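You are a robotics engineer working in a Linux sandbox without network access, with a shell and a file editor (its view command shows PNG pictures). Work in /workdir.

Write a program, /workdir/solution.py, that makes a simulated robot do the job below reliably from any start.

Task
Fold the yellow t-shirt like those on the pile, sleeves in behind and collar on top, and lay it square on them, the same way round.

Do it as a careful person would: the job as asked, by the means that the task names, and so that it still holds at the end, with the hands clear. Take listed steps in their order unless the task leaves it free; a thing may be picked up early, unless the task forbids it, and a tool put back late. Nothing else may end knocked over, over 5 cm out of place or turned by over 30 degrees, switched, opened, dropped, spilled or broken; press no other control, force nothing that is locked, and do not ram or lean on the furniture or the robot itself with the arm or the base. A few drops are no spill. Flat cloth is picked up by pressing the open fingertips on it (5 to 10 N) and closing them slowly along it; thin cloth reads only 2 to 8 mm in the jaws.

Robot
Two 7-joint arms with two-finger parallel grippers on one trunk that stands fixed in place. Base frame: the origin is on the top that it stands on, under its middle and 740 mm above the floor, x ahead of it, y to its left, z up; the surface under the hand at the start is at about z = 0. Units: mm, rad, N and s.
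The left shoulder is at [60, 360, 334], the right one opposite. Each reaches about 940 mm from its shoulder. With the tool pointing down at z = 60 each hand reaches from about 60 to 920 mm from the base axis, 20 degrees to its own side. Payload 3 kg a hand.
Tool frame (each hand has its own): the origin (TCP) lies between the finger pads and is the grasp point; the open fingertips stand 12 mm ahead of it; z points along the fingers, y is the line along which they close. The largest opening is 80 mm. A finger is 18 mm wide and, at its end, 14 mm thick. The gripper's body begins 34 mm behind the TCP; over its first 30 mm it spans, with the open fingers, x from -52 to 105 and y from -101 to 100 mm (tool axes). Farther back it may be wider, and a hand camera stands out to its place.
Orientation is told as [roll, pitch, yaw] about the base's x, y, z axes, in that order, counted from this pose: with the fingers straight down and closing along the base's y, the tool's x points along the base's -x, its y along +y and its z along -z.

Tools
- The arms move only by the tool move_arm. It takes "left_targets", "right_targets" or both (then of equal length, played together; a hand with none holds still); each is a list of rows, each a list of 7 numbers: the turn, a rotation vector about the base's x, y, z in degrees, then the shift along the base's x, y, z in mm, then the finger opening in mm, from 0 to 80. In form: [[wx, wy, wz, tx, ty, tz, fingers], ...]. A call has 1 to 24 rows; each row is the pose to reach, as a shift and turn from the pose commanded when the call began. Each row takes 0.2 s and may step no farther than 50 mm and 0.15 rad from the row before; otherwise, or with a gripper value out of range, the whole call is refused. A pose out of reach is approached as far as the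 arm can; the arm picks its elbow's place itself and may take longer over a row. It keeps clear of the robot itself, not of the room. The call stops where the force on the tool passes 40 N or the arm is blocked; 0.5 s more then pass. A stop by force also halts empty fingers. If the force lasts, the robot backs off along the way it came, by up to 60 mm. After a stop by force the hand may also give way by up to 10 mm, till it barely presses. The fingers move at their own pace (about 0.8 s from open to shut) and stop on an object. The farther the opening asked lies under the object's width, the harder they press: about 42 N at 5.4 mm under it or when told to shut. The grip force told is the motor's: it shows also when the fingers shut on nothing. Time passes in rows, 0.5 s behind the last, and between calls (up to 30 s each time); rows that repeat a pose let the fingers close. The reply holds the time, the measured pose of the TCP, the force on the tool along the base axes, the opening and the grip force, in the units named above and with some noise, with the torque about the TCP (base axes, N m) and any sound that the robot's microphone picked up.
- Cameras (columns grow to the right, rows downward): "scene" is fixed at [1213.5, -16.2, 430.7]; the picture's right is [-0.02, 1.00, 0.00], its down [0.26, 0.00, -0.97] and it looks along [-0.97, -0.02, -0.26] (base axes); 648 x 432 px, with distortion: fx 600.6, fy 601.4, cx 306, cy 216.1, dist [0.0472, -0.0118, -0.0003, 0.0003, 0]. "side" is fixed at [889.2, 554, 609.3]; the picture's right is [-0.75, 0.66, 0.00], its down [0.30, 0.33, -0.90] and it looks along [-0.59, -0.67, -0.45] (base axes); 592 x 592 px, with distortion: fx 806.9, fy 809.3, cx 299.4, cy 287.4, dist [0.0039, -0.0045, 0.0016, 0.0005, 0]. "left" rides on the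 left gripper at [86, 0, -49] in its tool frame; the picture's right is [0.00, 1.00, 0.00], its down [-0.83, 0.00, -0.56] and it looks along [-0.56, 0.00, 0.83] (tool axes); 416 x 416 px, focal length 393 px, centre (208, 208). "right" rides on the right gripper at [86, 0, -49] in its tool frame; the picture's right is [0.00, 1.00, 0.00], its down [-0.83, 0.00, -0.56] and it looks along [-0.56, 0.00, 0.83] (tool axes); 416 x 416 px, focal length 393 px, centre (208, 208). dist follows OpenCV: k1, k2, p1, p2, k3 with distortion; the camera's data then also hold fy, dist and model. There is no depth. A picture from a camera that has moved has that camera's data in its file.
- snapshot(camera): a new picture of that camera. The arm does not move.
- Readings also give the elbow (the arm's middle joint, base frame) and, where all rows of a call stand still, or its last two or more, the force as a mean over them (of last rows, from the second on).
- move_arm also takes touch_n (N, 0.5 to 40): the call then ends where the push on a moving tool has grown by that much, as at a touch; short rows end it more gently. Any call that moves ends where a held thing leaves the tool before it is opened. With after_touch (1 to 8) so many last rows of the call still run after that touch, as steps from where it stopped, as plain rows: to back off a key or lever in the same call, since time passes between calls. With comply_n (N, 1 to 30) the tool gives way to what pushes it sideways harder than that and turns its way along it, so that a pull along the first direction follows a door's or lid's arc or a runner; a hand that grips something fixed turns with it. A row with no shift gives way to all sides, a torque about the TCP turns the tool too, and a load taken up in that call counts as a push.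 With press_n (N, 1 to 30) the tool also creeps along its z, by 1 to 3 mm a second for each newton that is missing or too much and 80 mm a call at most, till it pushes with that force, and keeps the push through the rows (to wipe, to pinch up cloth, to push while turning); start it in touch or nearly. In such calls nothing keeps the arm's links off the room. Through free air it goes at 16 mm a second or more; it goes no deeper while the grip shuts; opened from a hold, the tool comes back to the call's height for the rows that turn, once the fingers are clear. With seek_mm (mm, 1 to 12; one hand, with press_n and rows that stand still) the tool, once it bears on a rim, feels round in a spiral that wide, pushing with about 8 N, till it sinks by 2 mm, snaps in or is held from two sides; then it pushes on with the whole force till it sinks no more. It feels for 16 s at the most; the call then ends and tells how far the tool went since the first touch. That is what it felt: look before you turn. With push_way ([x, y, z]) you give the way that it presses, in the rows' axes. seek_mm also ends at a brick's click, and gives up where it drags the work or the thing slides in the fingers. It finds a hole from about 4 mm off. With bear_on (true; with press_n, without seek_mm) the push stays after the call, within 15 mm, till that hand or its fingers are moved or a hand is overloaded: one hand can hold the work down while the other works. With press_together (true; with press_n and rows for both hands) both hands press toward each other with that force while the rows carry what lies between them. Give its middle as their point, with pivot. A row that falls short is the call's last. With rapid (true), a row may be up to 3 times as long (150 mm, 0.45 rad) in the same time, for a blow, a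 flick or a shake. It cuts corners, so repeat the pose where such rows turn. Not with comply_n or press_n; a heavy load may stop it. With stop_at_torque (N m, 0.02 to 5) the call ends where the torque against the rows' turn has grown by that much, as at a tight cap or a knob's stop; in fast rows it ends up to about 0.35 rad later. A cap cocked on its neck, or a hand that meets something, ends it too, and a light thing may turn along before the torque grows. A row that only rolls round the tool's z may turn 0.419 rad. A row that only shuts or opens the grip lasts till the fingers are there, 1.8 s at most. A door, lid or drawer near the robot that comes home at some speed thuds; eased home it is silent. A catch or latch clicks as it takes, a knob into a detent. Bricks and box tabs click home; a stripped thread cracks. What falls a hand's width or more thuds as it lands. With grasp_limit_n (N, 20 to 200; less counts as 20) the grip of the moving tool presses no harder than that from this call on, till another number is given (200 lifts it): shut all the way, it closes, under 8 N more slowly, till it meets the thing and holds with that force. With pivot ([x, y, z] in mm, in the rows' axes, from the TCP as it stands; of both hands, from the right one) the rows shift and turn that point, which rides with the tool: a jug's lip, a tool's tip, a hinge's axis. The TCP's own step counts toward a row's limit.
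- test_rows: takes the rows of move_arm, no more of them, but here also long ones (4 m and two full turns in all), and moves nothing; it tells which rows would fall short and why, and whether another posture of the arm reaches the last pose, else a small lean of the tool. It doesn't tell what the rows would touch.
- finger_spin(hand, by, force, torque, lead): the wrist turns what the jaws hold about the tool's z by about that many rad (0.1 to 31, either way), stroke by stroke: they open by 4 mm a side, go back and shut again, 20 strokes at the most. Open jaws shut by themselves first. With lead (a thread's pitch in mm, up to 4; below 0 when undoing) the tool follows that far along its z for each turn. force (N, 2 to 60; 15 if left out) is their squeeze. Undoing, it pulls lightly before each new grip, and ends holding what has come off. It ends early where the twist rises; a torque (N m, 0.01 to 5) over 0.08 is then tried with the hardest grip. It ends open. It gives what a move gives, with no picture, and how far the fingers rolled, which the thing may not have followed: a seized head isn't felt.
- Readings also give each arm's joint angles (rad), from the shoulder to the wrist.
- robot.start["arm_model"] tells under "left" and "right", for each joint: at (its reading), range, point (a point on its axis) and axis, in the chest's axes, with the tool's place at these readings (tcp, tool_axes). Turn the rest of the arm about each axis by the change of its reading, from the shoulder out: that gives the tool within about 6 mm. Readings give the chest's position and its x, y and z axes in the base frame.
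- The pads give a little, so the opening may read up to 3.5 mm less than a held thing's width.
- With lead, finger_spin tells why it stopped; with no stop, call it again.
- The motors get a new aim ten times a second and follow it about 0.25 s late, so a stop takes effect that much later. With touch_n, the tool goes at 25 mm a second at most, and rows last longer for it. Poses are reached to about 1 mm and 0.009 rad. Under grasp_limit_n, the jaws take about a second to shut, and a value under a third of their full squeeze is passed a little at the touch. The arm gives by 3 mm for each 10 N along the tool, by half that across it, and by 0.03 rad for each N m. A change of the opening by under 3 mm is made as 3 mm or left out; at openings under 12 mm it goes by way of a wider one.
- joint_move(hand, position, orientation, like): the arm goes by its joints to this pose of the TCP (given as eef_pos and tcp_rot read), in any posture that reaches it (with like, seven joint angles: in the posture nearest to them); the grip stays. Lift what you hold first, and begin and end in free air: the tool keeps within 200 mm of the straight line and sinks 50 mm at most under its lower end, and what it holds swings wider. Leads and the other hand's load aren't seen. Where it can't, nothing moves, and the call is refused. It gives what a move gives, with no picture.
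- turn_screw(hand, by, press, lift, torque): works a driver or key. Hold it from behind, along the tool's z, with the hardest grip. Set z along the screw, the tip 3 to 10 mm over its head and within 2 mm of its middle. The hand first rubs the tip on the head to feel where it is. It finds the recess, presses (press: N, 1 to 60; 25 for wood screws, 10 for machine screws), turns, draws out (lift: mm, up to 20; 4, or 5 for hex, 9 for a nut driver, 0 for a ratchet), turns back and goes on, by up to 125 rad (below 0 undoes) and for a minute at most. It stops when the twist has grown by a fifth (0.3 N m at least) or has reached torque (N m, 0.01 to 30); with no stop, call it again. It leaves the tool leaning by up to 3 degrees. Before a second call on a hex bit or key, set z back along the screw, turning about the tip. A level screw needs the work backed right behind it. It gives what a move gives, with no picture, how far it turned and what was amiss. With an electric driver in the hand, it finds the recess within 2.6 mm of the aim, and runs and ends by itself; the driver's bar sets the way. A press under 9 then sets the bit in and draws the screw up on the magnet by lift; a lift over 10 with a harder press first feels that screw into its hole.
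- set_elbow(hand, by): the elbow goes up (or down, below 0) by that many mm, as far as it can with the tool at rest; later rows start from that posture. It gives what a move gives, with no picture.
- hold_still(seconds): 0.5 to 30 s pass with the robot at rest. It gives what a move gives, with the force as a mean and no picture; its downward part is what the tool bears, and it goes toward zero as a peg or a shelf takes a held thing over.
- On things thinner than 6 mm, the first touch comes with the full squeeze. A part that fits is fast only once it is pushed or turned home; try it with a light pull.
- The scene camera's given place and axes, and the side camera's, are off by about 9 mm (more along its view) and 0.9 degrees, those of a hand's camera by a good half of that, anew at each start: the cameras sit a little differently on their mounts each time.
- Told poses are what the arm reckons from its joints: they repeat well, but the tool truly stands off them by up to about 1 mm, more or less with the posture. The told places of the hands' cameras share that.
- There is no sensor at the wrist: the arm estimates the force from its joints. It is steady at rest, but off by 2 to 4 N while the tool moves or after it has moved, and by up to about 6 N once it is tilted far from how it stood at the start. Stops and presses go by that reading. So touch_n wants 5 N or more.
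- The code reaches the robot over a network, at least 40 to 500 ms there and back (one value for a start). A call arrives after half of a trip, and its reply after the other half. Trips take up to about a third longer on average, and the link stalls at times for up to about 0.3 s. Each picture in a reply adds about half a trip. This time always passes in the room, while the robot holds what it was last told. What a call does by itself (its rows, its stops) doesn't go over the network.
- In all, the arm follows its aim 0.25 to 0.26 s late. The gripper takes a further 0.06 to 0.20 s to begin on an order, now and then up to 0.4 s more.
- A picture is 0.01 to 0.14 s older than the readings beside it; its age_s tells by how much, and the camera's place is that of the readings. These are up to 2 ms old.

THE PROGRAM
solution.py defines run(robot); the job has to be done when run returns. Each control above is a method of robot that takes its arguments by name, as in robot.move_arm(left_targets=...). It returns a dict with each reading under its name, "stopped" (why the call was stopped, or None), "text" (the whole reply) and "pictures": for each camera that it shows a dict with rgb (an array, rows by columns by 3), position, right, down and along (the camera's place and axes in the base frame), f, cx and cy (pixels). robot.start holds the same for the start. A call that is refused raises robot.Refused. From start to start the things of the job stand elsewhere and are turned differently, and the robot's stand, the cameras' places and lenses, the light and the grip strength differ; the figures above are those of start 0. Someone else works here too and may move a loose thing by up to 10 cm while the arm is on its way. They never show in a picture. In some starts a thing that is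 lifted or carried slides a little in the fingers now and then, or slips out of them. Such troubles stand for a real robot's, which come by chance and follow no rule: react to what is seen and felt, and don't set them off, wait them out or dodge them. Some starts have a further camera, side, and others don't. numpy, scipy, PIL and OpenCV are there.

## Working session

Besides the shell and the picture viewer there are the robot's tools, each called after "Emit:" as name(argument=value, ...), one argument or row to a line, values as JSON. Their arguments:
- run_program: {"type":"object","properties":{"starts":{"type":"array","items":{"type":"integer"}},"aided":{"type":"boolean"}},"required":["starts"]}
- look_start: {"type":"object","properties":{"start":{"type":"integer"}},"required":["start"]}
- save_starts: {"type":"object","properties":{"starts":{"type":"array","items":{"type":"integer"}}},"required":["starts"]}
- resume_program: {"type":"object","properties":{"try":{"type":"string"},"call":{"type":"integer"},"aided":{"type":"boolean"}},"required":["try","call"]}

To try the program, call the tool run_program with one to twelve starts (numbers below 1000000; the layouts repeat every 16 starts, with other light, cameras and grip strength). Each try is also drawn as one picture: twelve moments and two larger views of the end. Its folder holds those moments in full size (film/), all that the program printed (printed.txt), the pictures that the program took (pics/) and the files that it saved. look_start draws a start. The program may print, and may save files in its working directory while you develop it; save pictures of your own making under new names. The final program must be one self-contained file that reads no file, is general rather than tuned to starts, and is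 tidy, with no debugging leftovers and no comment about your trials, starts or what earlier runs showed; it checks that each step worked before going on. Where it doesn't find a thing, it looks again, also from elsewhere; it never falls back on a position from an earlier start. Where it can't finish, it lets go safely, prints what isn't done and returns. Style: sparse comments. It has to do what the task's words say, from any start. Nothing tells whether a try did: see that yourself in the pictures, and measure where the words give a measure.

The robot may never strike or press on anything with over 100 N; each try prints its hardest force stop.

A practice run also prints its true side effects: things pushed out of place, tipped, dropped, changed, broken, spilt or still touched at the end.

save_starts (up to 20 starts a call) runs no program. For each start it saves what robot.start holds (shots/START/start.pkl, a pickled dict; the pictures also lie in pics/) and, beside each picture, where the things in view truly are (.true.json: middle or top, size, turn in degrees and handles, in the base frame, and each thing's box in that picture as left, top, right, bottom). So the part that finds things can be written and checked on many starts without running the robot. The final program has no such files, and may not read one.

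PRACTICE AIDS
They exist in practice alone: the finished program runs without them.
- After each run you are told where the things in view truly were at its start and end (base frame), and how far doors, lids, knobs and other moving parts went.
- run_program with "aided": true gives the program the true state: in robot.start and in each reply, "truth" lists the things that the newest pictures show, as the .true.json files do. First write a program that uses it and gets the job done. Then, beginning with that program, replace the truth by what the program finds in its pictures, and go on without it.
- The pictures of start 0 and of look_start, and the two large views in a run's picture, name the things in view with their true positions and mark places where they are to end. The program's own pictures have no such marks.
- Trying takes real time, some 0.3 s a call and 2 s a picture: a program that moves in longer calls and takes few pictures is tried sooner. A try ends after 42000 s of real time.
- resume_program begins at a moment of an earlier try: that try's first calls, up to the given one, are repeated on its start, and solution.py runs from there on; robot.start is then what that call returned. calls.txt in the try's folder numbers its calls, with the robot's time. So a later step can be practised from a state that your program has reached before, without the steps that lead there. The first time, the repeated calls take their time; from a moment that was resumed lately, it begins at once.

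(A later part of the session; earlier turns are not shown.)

View /workdir/view/a.png

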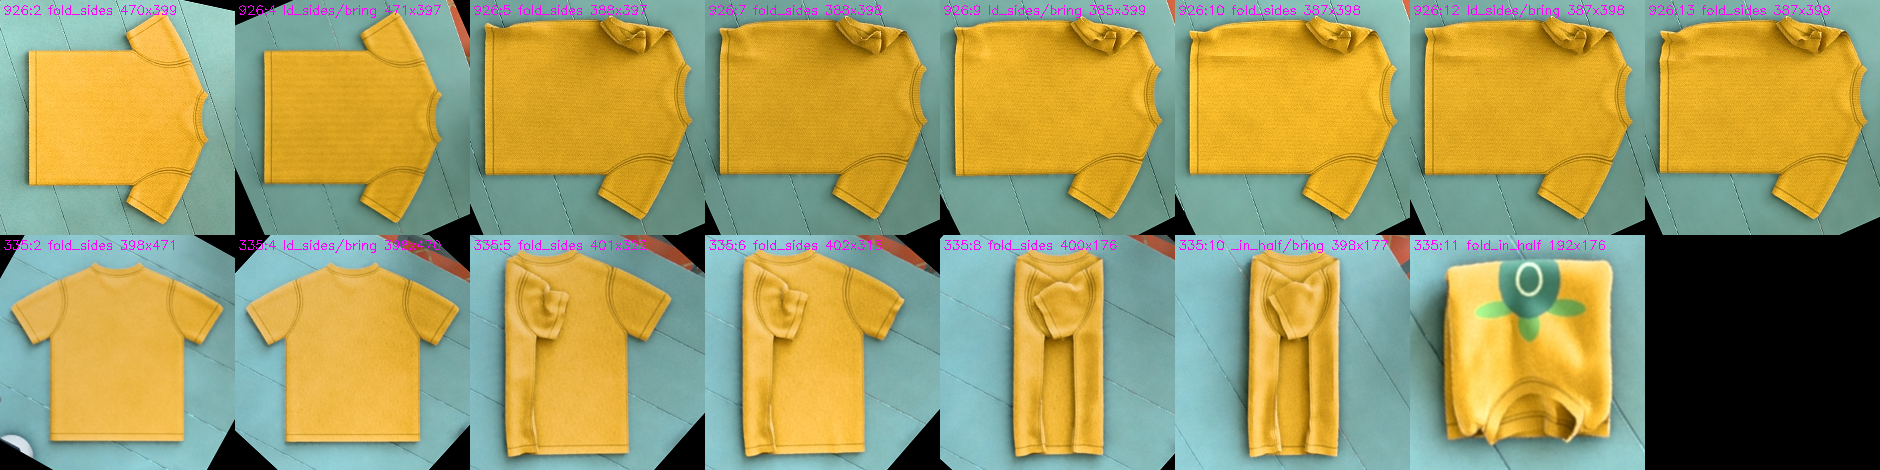

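```bash
cd /workdir && cat mk.sh && wc -l src/*.py && cat src/a_geometry.py src/b_planner.py
```

```text
#!/bin/bash
cd /workdir; cat src/*.py "$@" > solution.py; python3 -m py_compile solution.py
  104 src/a_geometry.py
  205 src/b_planner.py
  148 src/c_driver.py
  157 src/d_vision.py
  159 src/e_moves.py
  301 src/f_job.py
 1074 total
"""Folds the yellow t-shirt and lays it on the pile.

Both sides are folded onto the back, the collar end is folded down over the hem, and
the packet is carried to the pile by its collar end. Lengths are mm, angles degrees.
"""
import itertools
from collections import namedtuple

import cv2
import numpy as np
from scipy.optimize import least_squares
from scipy.spatial.transform import Rotation

HANDS = ("left", "right")
UP = np.array([0.0, 0.0, 1.0])
DOWNWARD = np.diag([-1.0, 1.0, -1.0])
CORNERS = np.array([(1, 1), (1, -1), (-1, -1), (-1, 1)])
TIP = 12.0
OPEN = 80.0


class Trouble(Exception):
    """A step could not be done."""


def heading(angle):
    return np.array([np.cos(np.radians(angle)), np.sin(np.radians(angle)), 0.0])


def bearing(vector):
    return float(np.degrees(np.arctan2(vector[1], vector[0])))


def wrapped(angle):
    return (angle + 180.0) % 360.0 - 180.0


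def turned(rot, axis, angle):
    return Rotation.from_rotvec(axis * np.radians(angle)).as_matrix() @ rot


def upright(yaw):
    return turned(DOWNWARD, UP, yaw)


def leaned(rot, way, angle):
    """Tips the wrist toward the bearing `way`."""
    return turned(rot, heading(way + 90), angle)


def steps(count):
    return np.arange(1, count + 1) / count


def other(hand):
    return HANDS[hand == "left"]


class Frame:
    """A place on the table: u runs along yaw, v to the left of it."""

    def __init__(self, origin, yaw):
        self.origin = np.array([origin[0], origin[1], 0.0])
        self.yaw = float(yaw)
        self.axes = np.array([heading(yaw), heading(yaw + 90)])

    def at(self, u, v=0.0, z=0.0):
        return self.origin + u * self.axes[0] + v * self.axes[1] + z * UP

    def world(self, points):
        return self.origin[:2] + np.asarray(points) @ self.axes[:, :2]

    def local(self, points):
        return (np.asarray(points)[..., :2] - self.origin[:2]) @ self.axes[:, :2].T

    def moved(self, u, v=0.0):
        return Frame(self.at(u, v), self.yaw)

    def toward(self, goal, part):
        return Frame(self.origin + (goal.origin - self.origin) * part, self.yaw + (goal.yaw - self.yaw) * part)


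class Box(namedtuple("Box", "frame half top")):
    def corners(self):
        return self.frame.world(CORNERS * self.half)

    def distance(self, points):
        """Signed distance in plan, negative inside."""
        excess = np.abs(self.frame.local(points)) - self.half
        return np.linalg.norm(np.maximum(excess, 0), axis=-1) + np.minimum(excess.max(-1), 0)


class Cloth(namedtuple("Cloth", "frame outline")):
    """The shirt as it was seen, with its outline in its own frame."""

    def border(self, stride=1):
        return self.frame.world(self.outline[::stride])

    def edge(self, u, v, normal):
        """Where the outline really runs near (u, v), sought along the bearing out of it."""
        probe = Frame((u, v), normal)
        along, across = probe.local(self.outline).T
        near = along[(np.abs(across) < 3) & (along > -100) & (along < 30)]
        return probe.at(near.max() if len(near) else 0)[:2]


# Arm model and planning

# give: how far the fingertips may stray in plan, and the tool turn about its x, y and z
Goal = namedtuple("Goal", "tip rot grip give")
EXACT = (1.0, 2.0, 5.0, 3.0)
LOOSE = (1.0, 15.0, 12.0, 6.0)
SWEEP = (5.0, 8.0, 12.0, 8.0)
FADING = (22.0, 10.0, 12.0, 8.0)
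LEVEL = (2.0, 0.5, 5.0, 3.0)
FREE = (20.0, 12.0, 12.0, 500.0)
HOVER = 240.0
CHAIR_TOP = 230.0
UPPER_ARM, WRIST = 10, 21


class Arm:
    """Kinematics of one arm, with its links covered by balls."""

    def __init__(self, start, hand):
        model = start["arm_model"][hand]
        chest, axes = np.array(start["chest position"], float), np.array(start["chest axes"], float)
        self.zero = np.array(model["at"])
        self.low, self.high = np.array(model["range"]).T + [[0.12], [-0.12]]
        self.low[3], self.high[3], self.high[5] = 0.62, self.high[3] + 0.06, 2.7
        self.point = np.array(model["point"]) @ axes + chest
        self.axis = np.array(model["axis"]) @ axes
        self.axis /= np.linalg.norm(self.axis, axis=1)[:, None]
        self.tool = Rotation.from_matrix((np.array(model["tool_axes"]) @ axes).T).as_matrix()
        self.cross = np.array([np.cross(np.eye(3), axis) for axis in self.axis])
        self.cross2 = self.cross @ self.cross
        self.shoulder, upper, elbow, wrist = self.point[[0, 2, 3, 4]]
        self.mirror = -np.sign(self.shoulder[1])
        inward = self.axis * self.mirror
        up = (upper - self.shoulder) / np.linalg.norm(upper - self.shoulder)
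        back = self.axis[4] * np.sign(self.axis[4] @ (elbow - wrist))
        tcp = np.array(model["tcp"]) @ axes + chest
        balls = [(0, self.shoulder - UP * h, r) for h, r in ((300, 95), (220, 84), (140, 62), (70, 64))]
        balls += [(0, self.shoulder + inward[1] * k, 64) for k in (-72, 0, 72)]
        balls += [(1, self.shoulder + up * h + inward[1] * k, 60) for h, k in ((70, 45), (150, 0), (220, 0))]
        balls += [(2, elbow + inward[3] * k, 58) for k in (-55, 0, 55)]
        balls += [(3, wrist + back * 320 - inward[3] * 25, 58)]
        balls += [(4, wrist + back * h + inward[5] * k, r) for h, k, r in (
            (260, 0, 58), (200, 12, 58), (150, 55, 44), (100, 82, 36), (50, 88, 40), (0, 80, 53), (0, 0, 56))]
        balls += [(6, tcp + self.tool @ ball[:3], ball[3]) for ball in (
            (0, 0, -245, 48), (0, 0, -195, 48), (0, 0, -140, 48), (0, -62, -125, 30), (0, 62, -125, 30),
            (0, -72, -70, 35), (0, -24, -70, 35), (0, 24, -70, 35), (0, 72, -70, 35),
            (0, -90, -45, 13), (0, 90, -45, 13), (-37, -85, -49, 18), (-37, 85, -49, 18), (-30, 0, -57, 24),
            (86, 0, -51, 24), (48, 0, -72, 18))]
        self.link, self.ball, self.radius = map(np.array, zip(*balls))
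        self.tip = tcp + self.tool[:, 2] * TIP

    def pose(self, joints):
        """Fingertip, tool axes and ball centres for rows of joint angles."""
        change = (joints - self.zero)[..., None, None]
        turns = np.eye(3) + np.sin(change) * self.cross + (1 - np.cos(change)) * self.cross2
        shifts = np.empty(joints.shape + (3,))
        rot, shift = np.eye(3), np.zeros(3)
        for i in range(7):
            pivot = rot @ self.point[i] + shift
            rot = rot @ turns[:, i]
            shift = pivot - rot @ self.point[i]
            turns[:, i], shifts[:, i] = rot, shift
        balls = (turns[:, self.link] @ self.ball[..., None])[..., 0] + shifts[:, self.link]
        return rot @ self.tip + shift, rot @ self.tool, balls

    def idle_way(self, joints):
        """The joint motion that leaves the tool where it is."""
        tip, rot, _ = self.pose(joints + np.vstack([np.zeros(7), 1e-4 * np.eye(7)]))
        return np.linalg.svd(np.c_[(tip[1:] - tip[0]) / 1000, (rot[1:] - rot[0]).reshape(7, 9)].T)[2][-1]

    def swivel(self, balls):
        """How far the elbow stands outward of the upright plane through shoulder and wrist."""
        elbow, wrist = balls[:, UPPER_ARM + 1] - self.shoulder, balls[:, WRIST - 1] - self.shoulder
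        return self.mirror * (elbow[:, 0] * wrist[:, 1] - elbow[:, 1] * wrist[:, 0]) / np.hypot(*wrist.T[:2])

    def guess(self, goal):
        way = bearing(goal.tip - 200 * goal.rot[:, 2] - self.shoulder)
        roll = self.mirror * (way - bearing(goal.rot[:, 1]) + 90)
        return np.radians([self.mirror * way, 15, 0, 125, 0, 40, wrapped(roll + 45) - 45])


def short_of(gap, wanted, scale):
    return np.maximum(wanted - gap, 0) / scale


class Planner:
    """Bends rows of goals so that the arms reach them and keep clear of everything."""

    def __init__(self, start):
        self.arms = {hand: Arm(start, hand) for hand in HANDS}
        self.table = self.pile = None

    def crowding(self, hand, balls, others):
        radius = self.arms[hand].radius
        gap = np.linalg.norm(balls[:, :, None] - others[:, None], axis=-1) - radius[:, None] - radius
        own = np.linalg.norm(balls[:, WRIST:, None] - balls[:, None, :UPPER_ARM], axis=-1)
        own -= radius[WRIST:, None] + radius[:UPPER_ARM]
        balls, radius = balls[:, UPPER_ARM:], radius[UPPER_ARM:]
        bottom = balls[..., 2] - radius
        mast = np.linalg.norm(balls[..., :2], axis=-1) - radius
        faults = [short_of(gap.min(2), 24, 6), short_of(own.min(2), 25, 6), short_of(bottom, 6, 2),
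                  short_of(np.minimum(mast - 22, np.maximum(mast - 75, bottom - 130)), 22, 6)]
        if self.pile:
            beside = self.pile.distance(balls) - radius
            faults.append(short_of(np.maximum(beside - 10, bottom - self.pile.top), 8, 3))
        if self.table:
            inside = -self.table.distance(balls) - radius
            faults.append(short_of(np.maximum(inside, bottom - CHAIR_TOP), 0, 8))
        return np.hstack(faults)

    def solve(self, row, joints, swivels=None, alone=False):
        """One row, by the least joint motion as the robot does it, or with given elbow swivels."""
        hands, count = list(row), 7 * len(row)
        still = {hand: self.arms[hand].pose(joints[hand][None])[2] for hand in HANDS if hand not in row}
        idle = {hand: self.arms[hand].idle_way(joints[hand]) for hand in hands}

        def faults(batch):
            balls, parts = dict(still), []
            for i, hand in enumerate(hands):
                arm, goal, q = self.arms[hand], row[hand], batch[:, 7 * i:7 * i + 7]
                tip, rot, balls[hand] = arm.pose(q)
                if swivels:
                    posture = (arm.swivel(balls[hand]) - swivels[hand]) / 40
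                else:
                    posture = (q - joints[hand]) @ idle[hand] / 0.004
                parts += [(tip - goal.tip) / (goal.give[0], goal.give[0], 1.0),
                          Rotation.from_matrix(goal.rot.T @ rot).as_rotvec(degrees=True) / goal.give[1:],
                          posture[:, None], short_of(np.minimum(q - arm.low, arm.high - q), 0, 0.02)]
            if not alone:
                parts += [self.crowding(hand, balls[hand], balls[other(hand)]) for hand in hands]
            return np.hstack(parts)

        q = np.concatenate([joints[hand] for hand in hands])
        for _ in range(25 if swivels else 10):
            found = faults(q + np.vstack([np.zeros(count), 1e-5 * np.eye(count)]))
            slope = (found[1:] - found[0]) / 1e-5
            step = np.linalg.solve(slope @ slope.T + 5 * np.eye(count), -slope @ found[0])
            step *= min(1, 0.5 / (np.abs(step).max() + 1e-9))
            tries = q + np.outer((1, 0.5, 0.2, 0.05, 0), step)
            costs = (faults(tries) ** 2).sum(1)
            q, cost = tries[costs.argmin()], costs.min()
            if costs[-1] - cost < 0.02 or cost < 0.01:
                break
        return {**joints, **dict(zip(hands, q.reshape(-1, 7)))}, cost

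    def follow(self, rows, joints, limit=np.inf):
        """The postures along the rows, and the cost of the worst."""
        postures, worst = [], 0.0
        for row in rows:
            joints, cost = self.solve(row, joints)
            postures.append(joints)
            worst = max(worst, cost)
            if worst > limit:
                break
        return postures, worst

    def posture(self, row, joints, swivels=None):
        swivels = swivels or dict.fromkeys(row, 0.0)
        joints = {**joints, **{hand: self.arms[hand].guess(goal) for hand, goal in row.items()}}
        for hand, goal in row.items():
            joints = self.solve({hand: goal._replace(give=(10.0, 2.0, 2.0, 2.0))}, joints, swivels, alone=True)[0]
        return self.solve(row, joints, swivels)

    def jamming(self, row, ahead):
        """Pressed fingers dig into the table where they rub near their shoulder, the more so away from it."""
        cost = 0.0
        for hand, goal in row.items():
            reach, way = (goal.tip - self.arms[hand].shoulder)[:2], (ahead[hand].tip - goal.tip)[:2]
            outward = reach @ way / np.linalg.norm(reach) / (np.linalg.norm(way) + 1)
            cost += short_of(np.linalg.norm(reach), 385 + 60 * outward, 28) ** 2 * (goal.tip[2] < 30)
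        return cost

    def rehearse(self, rows, joints, limit):
        """Cost of the rows, and the posture above the first row that they are best begun from."""
        best, jamming = None, self.jamming(*rows[:2])
        limit -= jamming
        for swivel in (0, 70) if limit > 0 else ():
            first, cost = self.posture(rows[0], joints, dict.fromkeys(HANDS, swivel))
            if cost < limit:
                cost = max(cost, self.follow(rows[1:], first, limit)[1])
            if cost < limit:
                above, rise_cost = self.follow(rise(rows[0]), first, limit)
                if rise_cost < limit:
                    limit, best = max(cost, rise_cost), above[-1]
            if best and limit < 1.5:
                break
        return (limit + jamming if best else np.inf), best


def rise(row):
    height = HOVER - min(goal.tip[2] for goal in row.values())
    return [{hand: goal._replace(tip=goal.tip + UP * height * t, give=np.maximum(goal.give, LOOSE if t > 0.2 else 0))
             for hand, goal in row.items()} for t in (0.12, 0.3, 0.48, 0.66, 0.84, 1)]


def parting(row):
    """Rows that take each hand over to its own side."""
    ways = {}
    for hand, side in zip(HANDS, (1, -1)):
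        x, y, _ = row[hand].tip
        ways[hand] = (np.clip(x, 340, 520), side * max(side * y, 230), 300) - row[hand].tip
    return [{hand: goal._replace(tip=goal.tip + ways[hand] * t, give=FREE) for hand, goal in row.items()}
            for t in steps(int(max(map(np.linalg.norm, ways.values())) / 36) + 1)]
```

```bash
cd /workdir && cat src/c_driver.py src/d_vision.py
```

```text
# Moving the robot

class Driver:
    def __init__(self, robot):
        self.robot = robot
        self.reading = robot.start
        self.planner = Planner(robot.start)
        self.grip = {hand: float(np.clip(robot.start[hand + "_opening"], 0, OPEN)) for hand in HANDS}
        self.rest = self.joints()
        for hand, side in zip(HANDS, (1, -1)):
            goal = Goal(np.array([400.0, 430.0 * side, 340.0]), upright(0), OPEN, LOOSE)
            self.rest = self.planner.posture({hand: goal}, self.rest)[0]

    def joints(self):
        return {hand: np.array(self.reading[hand + "_joint angles"], float) for hand in HANDS}

    def opening(self, hand):
        return self.reading[hand + "_opening"]

    def now(self, hand):
        rot = Rotation.from_euler("xyz", self.reading[hand + "_tcp_rot"]).as_matrix() @ DOWNWARD
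        return Goal(np.array(self.reading[hand + "_eef_pos"]) + TIP * rot[:, 2], rot, self.grip[hand], LOOSE)

    def reached(self, hand, joints, grip):
        tip, rot, _ = self.planner.arms[hand].pose(joints[hand][None])
        return Goal(tip[0], rot[0], grip, LOOSE)

    def move(self, rows, press=None):
        """Plays the rows and tells whether they ran to their end. A press keeps the height it finds."""
        hands = list(rows[0])
        if press:
            drop = {hand: UP * (self.now(hand).tip - rows[0][hand].tip)[2] for hand in hands}
            rows = [{hand: row[hand]._replace(tip=row[hand].tip + drop[hand]) for hand in hands} for row in rows]
        postures = self.planner.follow(rows, self.joints())[0]
        path = [{hand: self.now(hand) for hand in hands}]
        for row, joints in zip(rows, postures):
            path += between(path[-1], {hand: self.reached(hand, joints, row[hand].grip) for hand in hands})
        for i in range(1, len(path), 24):
            targets = {}
            for hand in hands:
                origin = self.now(hand)
                if press:
                    origin.tip[2] = path[i - 1][hand].tip[2]
                targets[hand + "_targets"] = [relative(origin, row[hand]) for row in path[i:i + 24]]
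                self.grip[hand] = targets[hand + "_targets"][-1][6]
            self.reading = self.robot.move_arm(**targets, **({"press_n": press} if press else {}))
            last = path[i:i + 24][-1]
            miss = max(np.linalg.norm((self.now(hand).tip - last[hand].tip)[:2 if press else 3]) for hand in hands)
            if self.reading["stopped"] or miss > 20:
                return False
        return True

    def nearest(self, rows):
        """The number of the row at which the hands stand."""
        now = {hand: self.now(hand) for hand in rows[0]}
        return int(np.argmin([sum(np.linalg.norm(goal.tip[:2] - now[hand].tip[:2]) + abs(goal.tip[2] - now[hand].tip[2])
                                  + 20 * np.linalg.norm(goal.rot - now[hand].rot) + abs(goal.grip - self.opening(hand))
                                  for hand, goal in row.items()) for row in rows]))

    def settle(self, row, press):
        for _ in range(6):
            before = [self.now(hand).tip[2] for hand in row]
            if not self.move([row] * 3, press):
                return False
            if max(z - self.now(hand).tip[2] for z, hand in zip(before, row)) < 0.8:
                return True
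        return False

    def rub(self, rows, press):
        """Comes down on the first row and plays the rest pressing. After a jam it presses anew and goes on."""
        if self.move([rise(rows[0])[0], rows[0]]):
            for _ in range(3):
                if self.settle(rows[0], press) and self.move(rows[1:], press):
                    return True
                rows = rows[self.nearest(rows):]
                if len(rows) <= 3:
                    self.set_grips({hand: goal.grip for hand, goal in rows[-1].items()})
                    return True
        return False

    def lift(self, hands):
        """Straight up from wherever the hands are, and apart if both were at work."""
        for _ in range(2):
            low = {hand: self.now(hand) for hand in hands if self.now(hand).tip[2] < HOVER - 20}
            risen = not low or self.move(rise(low))
            if len(hands) == 2 or not risen:
                self.move(parting({hand: self.now(hand) for hand in HANDS}))
            if risen:
                return
        if min(self.now(hand).tip[2] for hand in HANDS) < 90:
            raise Trouble("an arm is blocked")
        self.park()

    def set_grips(self, grips):
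        if any(abs(self.opening(hand) - grip) > 2 for hand, grip in grips.items()):
            self.reading = self.robot.move_arm(
                **{hand + "_targets": [[0.0] * 6 + [float(grip)]] for hand, grip in grips.items()})
        self.grip.update(grips)

    def fly(self, hand, joints):
        if np.abs(self.joints()[hand] - joints[hand]).max() < 0.1 and joints is self.rest:
            return True
        goal = self.reached(hand, joints, OPEN)
        try:
            self.reading = self.robot.joint_move(
                hand=hand, position=(goal.tip - TIP * goal.rot[:, 2]).tolist(), like=joints[hand].tolist(),
                orientation=Rotation.from_matrix(goal.rot @ DOWNWARD).as_euler("xyz").tolist())
        except self.robot.Refused:
            return False
        return not self.reading["stopped"]

    def park(self, hands=HANDS):
        waiting = [hand for hand in hands if not self.fly(hand, self.rest)]
        if not all(self.fly(hand, self.rest) for hand in waiting):
            raise Trouble("an arm finds no way back")

    def go_to(self, joints, hands):
        """Brings the hands to a posture in free air. Two hands close in by rows; one that is not needed is parked."""
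        self.park([hand for hand in HANDS if hand not in hands])
        rows = []
        if len(hands) == 2:
            hands = sorted(hands, key=lambda hand: abs(self.now(hand).tip[1]))
            above = {hand: self.reached(hand, joints, OPEN) for hand in HANDS}
            *postures, joints = joints, *self.planner.follow(parting(above), joints)[0]
            rows = [{hand: self.reached(hand, posture, self.grip[hand]) for hand in HANDS} for posture in postures]
        for order in (hands, hands, hands[::-1]):
            if all(self.fly(hand, joints) for hand in order):
                return not rows or self.move(rows[::-1])
            self.park()
        raise Trouble("an arm finds no way to its place")


def relative(origin, goal):
    shift = goal.tip - origin.tip - TIP * (goal.rot[:, 2] - origin.rot[:, 2])
    turn = Rotation.from_matrix(goal.rot @ origin.rot.T).as_rotvec(degrees=True)
    return [*turn.tolist(), *shift.tolist(), float(goal.grip)]


def between(row, goal):
    """Rows from one row to the next, none longer than the robot takes."""
    turns = {hand: Rotation.from_matrix(goal[hand].rot @ row[hand].rot.T).as_rotvec() for hand in goal}
    count = max(max(np.linalg.norm(goal[hand].tip - row[hand].tip) / 46, np.linalg.norm(turns[hand]) / 0.142)
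                for hand in goal)
    return [{hand: goal[hand]._replace(tip=row[hand].tip + (goal[hand].tip - row[hand].tip) * t,
                                       rot=Rotation.from_rotvec(turns[hand] * t).as_matrix() @ row[hand].rot)
             for hand in goal} for t in steps(int(count) + 1)]


# Seeing

# half the flat shirt, from its middle: u toward the collar, v across
SIDE = [(-200, 150), (34, 150), (17, 188), (98, 238), (108, 230), (162, 127)]
NECK = [(190, 58), (201, 50), (189, 28), (185, 0)]
CAMERA_PLACE = np.array([86.0, 0.0, -49.0])
CAMERA_TILT = 34.3
CAMERA_DOUBT = np.array([0.009, 0.009, 0.009, 4.0, 4.0, 7.0])
PILE_TOP = 41.0
PILE_HALF = np.array([100.0, 90.0])


def shirt_outline(folded=(), hem=90.0, shoulder=90.0):
    """The shirt's outline; on the folded sides, given by their sign of v, it runs from hem to shoulder."""
    halves = [np.array(([(-200, hem), (213.5 - 0.4 * shoulder, shoulder)] if sign in folded else SIDE) + NECK)
              * (1.0, sign) for sign in (1, -1)]
    return np.vstack([halves[0], halves[1][-2::-1]])


OUTLINE = shirt_outline()


def outline_distance(polygon, points):
    """Signed distance of points from a polygon, negative inside."""
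    edge = np.roll(polygon, -1, axis=0) - polygon
    offset = points[:, None] - polygon
    part = np.clip((offset * edge).sum(-1) / ((edge ** 2).sum(-1) + 1e-9), 0, 1)
    distance = np.linalg.norm(offset - part[..., None] * edge, axis=-1).min(1)
    crossed = (offset[..., 1] < 0) != (offset[..., 1] < edge[:, 1])
    crossed &= (offset[..., 0] * edge[:, 1] - offset[..., 1] * edge[:, 0]) * edge[:, 1] < 0
    return np.where(crossed.sum(1) % 2, -distance, distance)


def opened(mask, size):
    return cv2.morphologyEx(mask.astype(np.uint8), cv2.MORPH_OPEN, np.ones((size, size), np.uint8))


class View:
    """A hand camera's picture, sorted by its colours as they stand against the table's."""

    def __init__(self, picture, opening, error):
        self.picture, self.error = picture, error
        rgb = cv2.GaussianBlur(picture["rgb"].astype(np.float32), (0, 0), 0.9) + 4
        red, blue = np.log(rgb[..., 0] / rgb[..., 1]) + 0.3, np.log(rgb[..., 2] / rgb[..., 1]) + 0.05
        table = (np.abs(red) < 0.2) & (np.abs(blue) < 0.17) & (rgb.max(-1) < 254)
        if table.mean() > 0.03:
            red, blue = red - np.median(red[table]), blue - np.median(blue[table])
        row, column = np.indices(red.shape)
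        free = (row < 0.77 * len(row)) | (np.abs(column - picture["cx"]) < 2.4 * opening - 70)
        self.inner = cv2.erode(free.astype(np.uint8), np.ones((5, 5), np.uint8), borderValue=0)
        self.table = opened(free & (np.abs(red) < 0.12) & (np.abs(blue) < 0.12), 7)
        self.floor = opened(free & (red > 0.8), 7)
        self.yellow = opened(free & (red > 0.18) & (red < 0.75) & (blue < -0.21), 3)
        self.yellow[cv2.dilate(self.floor, np.ones((9, 9), np.uint8)) > 0] = 0
        self.green = opened(free & ((red < -0.65) & (blue < 0.08) | (red < -0.14) & (blue < -0.25)), 3)
        self.blue = opened(free & (blue > 0.19) & (red < 0.15), 3)

    def ground(self, pixels, z, error=None):
        picture, error = self.picture, self.error if error is None else error
        axes = np.array([picture["right"], picture["down"], picture["along"]], float)
        rays = np.c_[(pixels + 0.5 - (picture["cx"], picture["cy"])) / picture["f"], np.ones(len(pixels))]
        rays = rays @ Rotation.from_rotvec(error[:3]).as_matrix() @ axes
        origin = np.array(picture["position"], float) + error[3:] @ axes
        return (origin + rays * (z - origin[2]) / np.minimum(rays[:, 2:], -0.05))[:, :2]

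    def points(self, mask, z, step=1):
        return self.ground(np.argwhere(mask[::step, ::step])[:, ::-1] * step, z)

    def rim(self, mask):
        """Edge pixels of the largest patch, and whether all of the patch is in sight."""
        contours = cv2.findContours(mask, cv2.RETR_EXTERNAL, cv2.CHAIN_APPROX_NONE)[0]
        largest = max(contours, key=cv2.contourArea, default=None)
        if largest is None or cv2.contourArea(largest) < 600:
            return np.zeros((0, 2)), False
        pixels = largest[:, 0]
        real = self.inner[pixels[:, 1], pixels[:, 0]] > 0
        return pixels[real].astype(float), real.mean() > 0.99


def fit_outline(folded, points, guess):
    """The shirt that is folded on those sides and fits the points best, and how far outside it they lie."""
    def faults(x, points):
        return outline_distance(shirt_outline(folded, *np.clip(x[3:], 60, 112)), Frame(x, x[2]).local(points))

    fit = least_squares(faults, [*guess.origin[:2], guess.yaw, 88, 88], args=(points[::len(points) // 200 + 1],),
                        loss="soft_l1", f_scale=2.0, max_nfev=40)
    frame = Frame(fit.x, wrapped(fit.x[2]))
    return Cloth(frame, frame.local(points)), faults(fit.x, points)


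def middle_of(polygon):
    moments = cv2.moments(polygon.astype(np.float32))
    return np.array([moments["m10"], moments["m01"]]) / moments["m00"]


def match(folded, points, yaws):
    """Where the shirt lies, turned about as one of the yaws, and how far its edge strays at the worst.

    A cuff or corner that has flopped inward on a side that is yet to be folded does no harm.
    """
    shape = shirt_outline(folded)
    guesses = [Frame(middle_of(points) - Frame((0, 0), yaw).world(middle_of(shape)), yaw) for yaw in yaws]
    guesses.sort(key=lambda frame: np.abs(outline_distance(shape, frame.local(points[::8]))).mean())
    fits = [fit_outline(folded, points, guess) for guess in guesses[:3]]
    shirt, strays = min(fits, key=lambda fit: np.abs(fit[1]).mean())
    across = shirt.outline[:, 1]
    flopped = (strays < 0) & (np.abs(across) > 118) & ~np.isin(np.sign(across), folded)
    return shirt, np.abs(strays[~flopped]).max()


def calibrate(views, shirt):
    """The error in a camera's mounting that makes its views of the flat shirt agree."""
    rims = [view.rim(view.yellow)[0][::7] for view in views]

    def faults(x):
        points = np.vstack([view.ground(rim, 2, x[3:] * CAMERA_DOUBT) for view, rim in zip(views, rims)])
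        return np.r_[outline_distance(OUTLINE, Frame(x, x[2]).local(points)) / 2, x[3:]]

    fit = least_squares(faults, [*shirt.origin[:2], shirt.yaw] + [0] * 6, loss="soft_l1", max_nfev=40)
    return fit.x[3:] * CAMERA_DOUBT, np.percentile(np.abs(fit.fun), 80) * 2


def boxed(points, yaw):
    """The frame of the smallest box round the points, with the side that points most nearly along yaw as u."""
    centre, _, angle = cv2.minAreaRect(points.astype(np.float32))
    return Frame(centre, wrapped(yaw + (angle - yaw + 45) % 90 - 45))


def hull_of(points):
    return cv2.convexHull(points.astype(np.float32))[:, 0].astype(float)


def folded_shirt(view, colour, points, z):
    """A folded shirt in the frame of its box, u toward its collar: its print lies toward the other end."""
    hull = hull_of(points)
    mark = view.points(view.green if colour == "blue" else 1 - view.yellow, z, 2)
    mark = mark[outline_distance(hull, mark) < (0 if colour == "blue" else -15)]
    if len(mark) < 8:
        raise Trouble(f"the front of the {colour} shirt does not show")
    frame = boxed(hull, bearing(middle_of(hull) - mark.mean(0)))
    return Cloth(frame, frame.local(points))


def find_table(top, floor, seed):
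    """The box round the seed that takes in the most of the top and no floor."""
    boxes = []
    for yaw in np.arange(0, 90, 1.5):
        frame = Frame(seed, yaw)
        sides, reach = np.c_[frame.local(floor), -frame.local(floor)], np.full(4, 100.0)
        for step in np.tile(10 * np.eye(4), (90, 1)):
            if (sides < reach + step).all(1).sum() < 3:
                reach += step
        half = (reach[:2] + reach[2:]) / 2
        boxes.append(Box(Frame(frame.world(half - reach[2:]), yaw), half, 0.0))
    return max(boxes, key=lambda box: (box.distance(top) < 0).sum())
```

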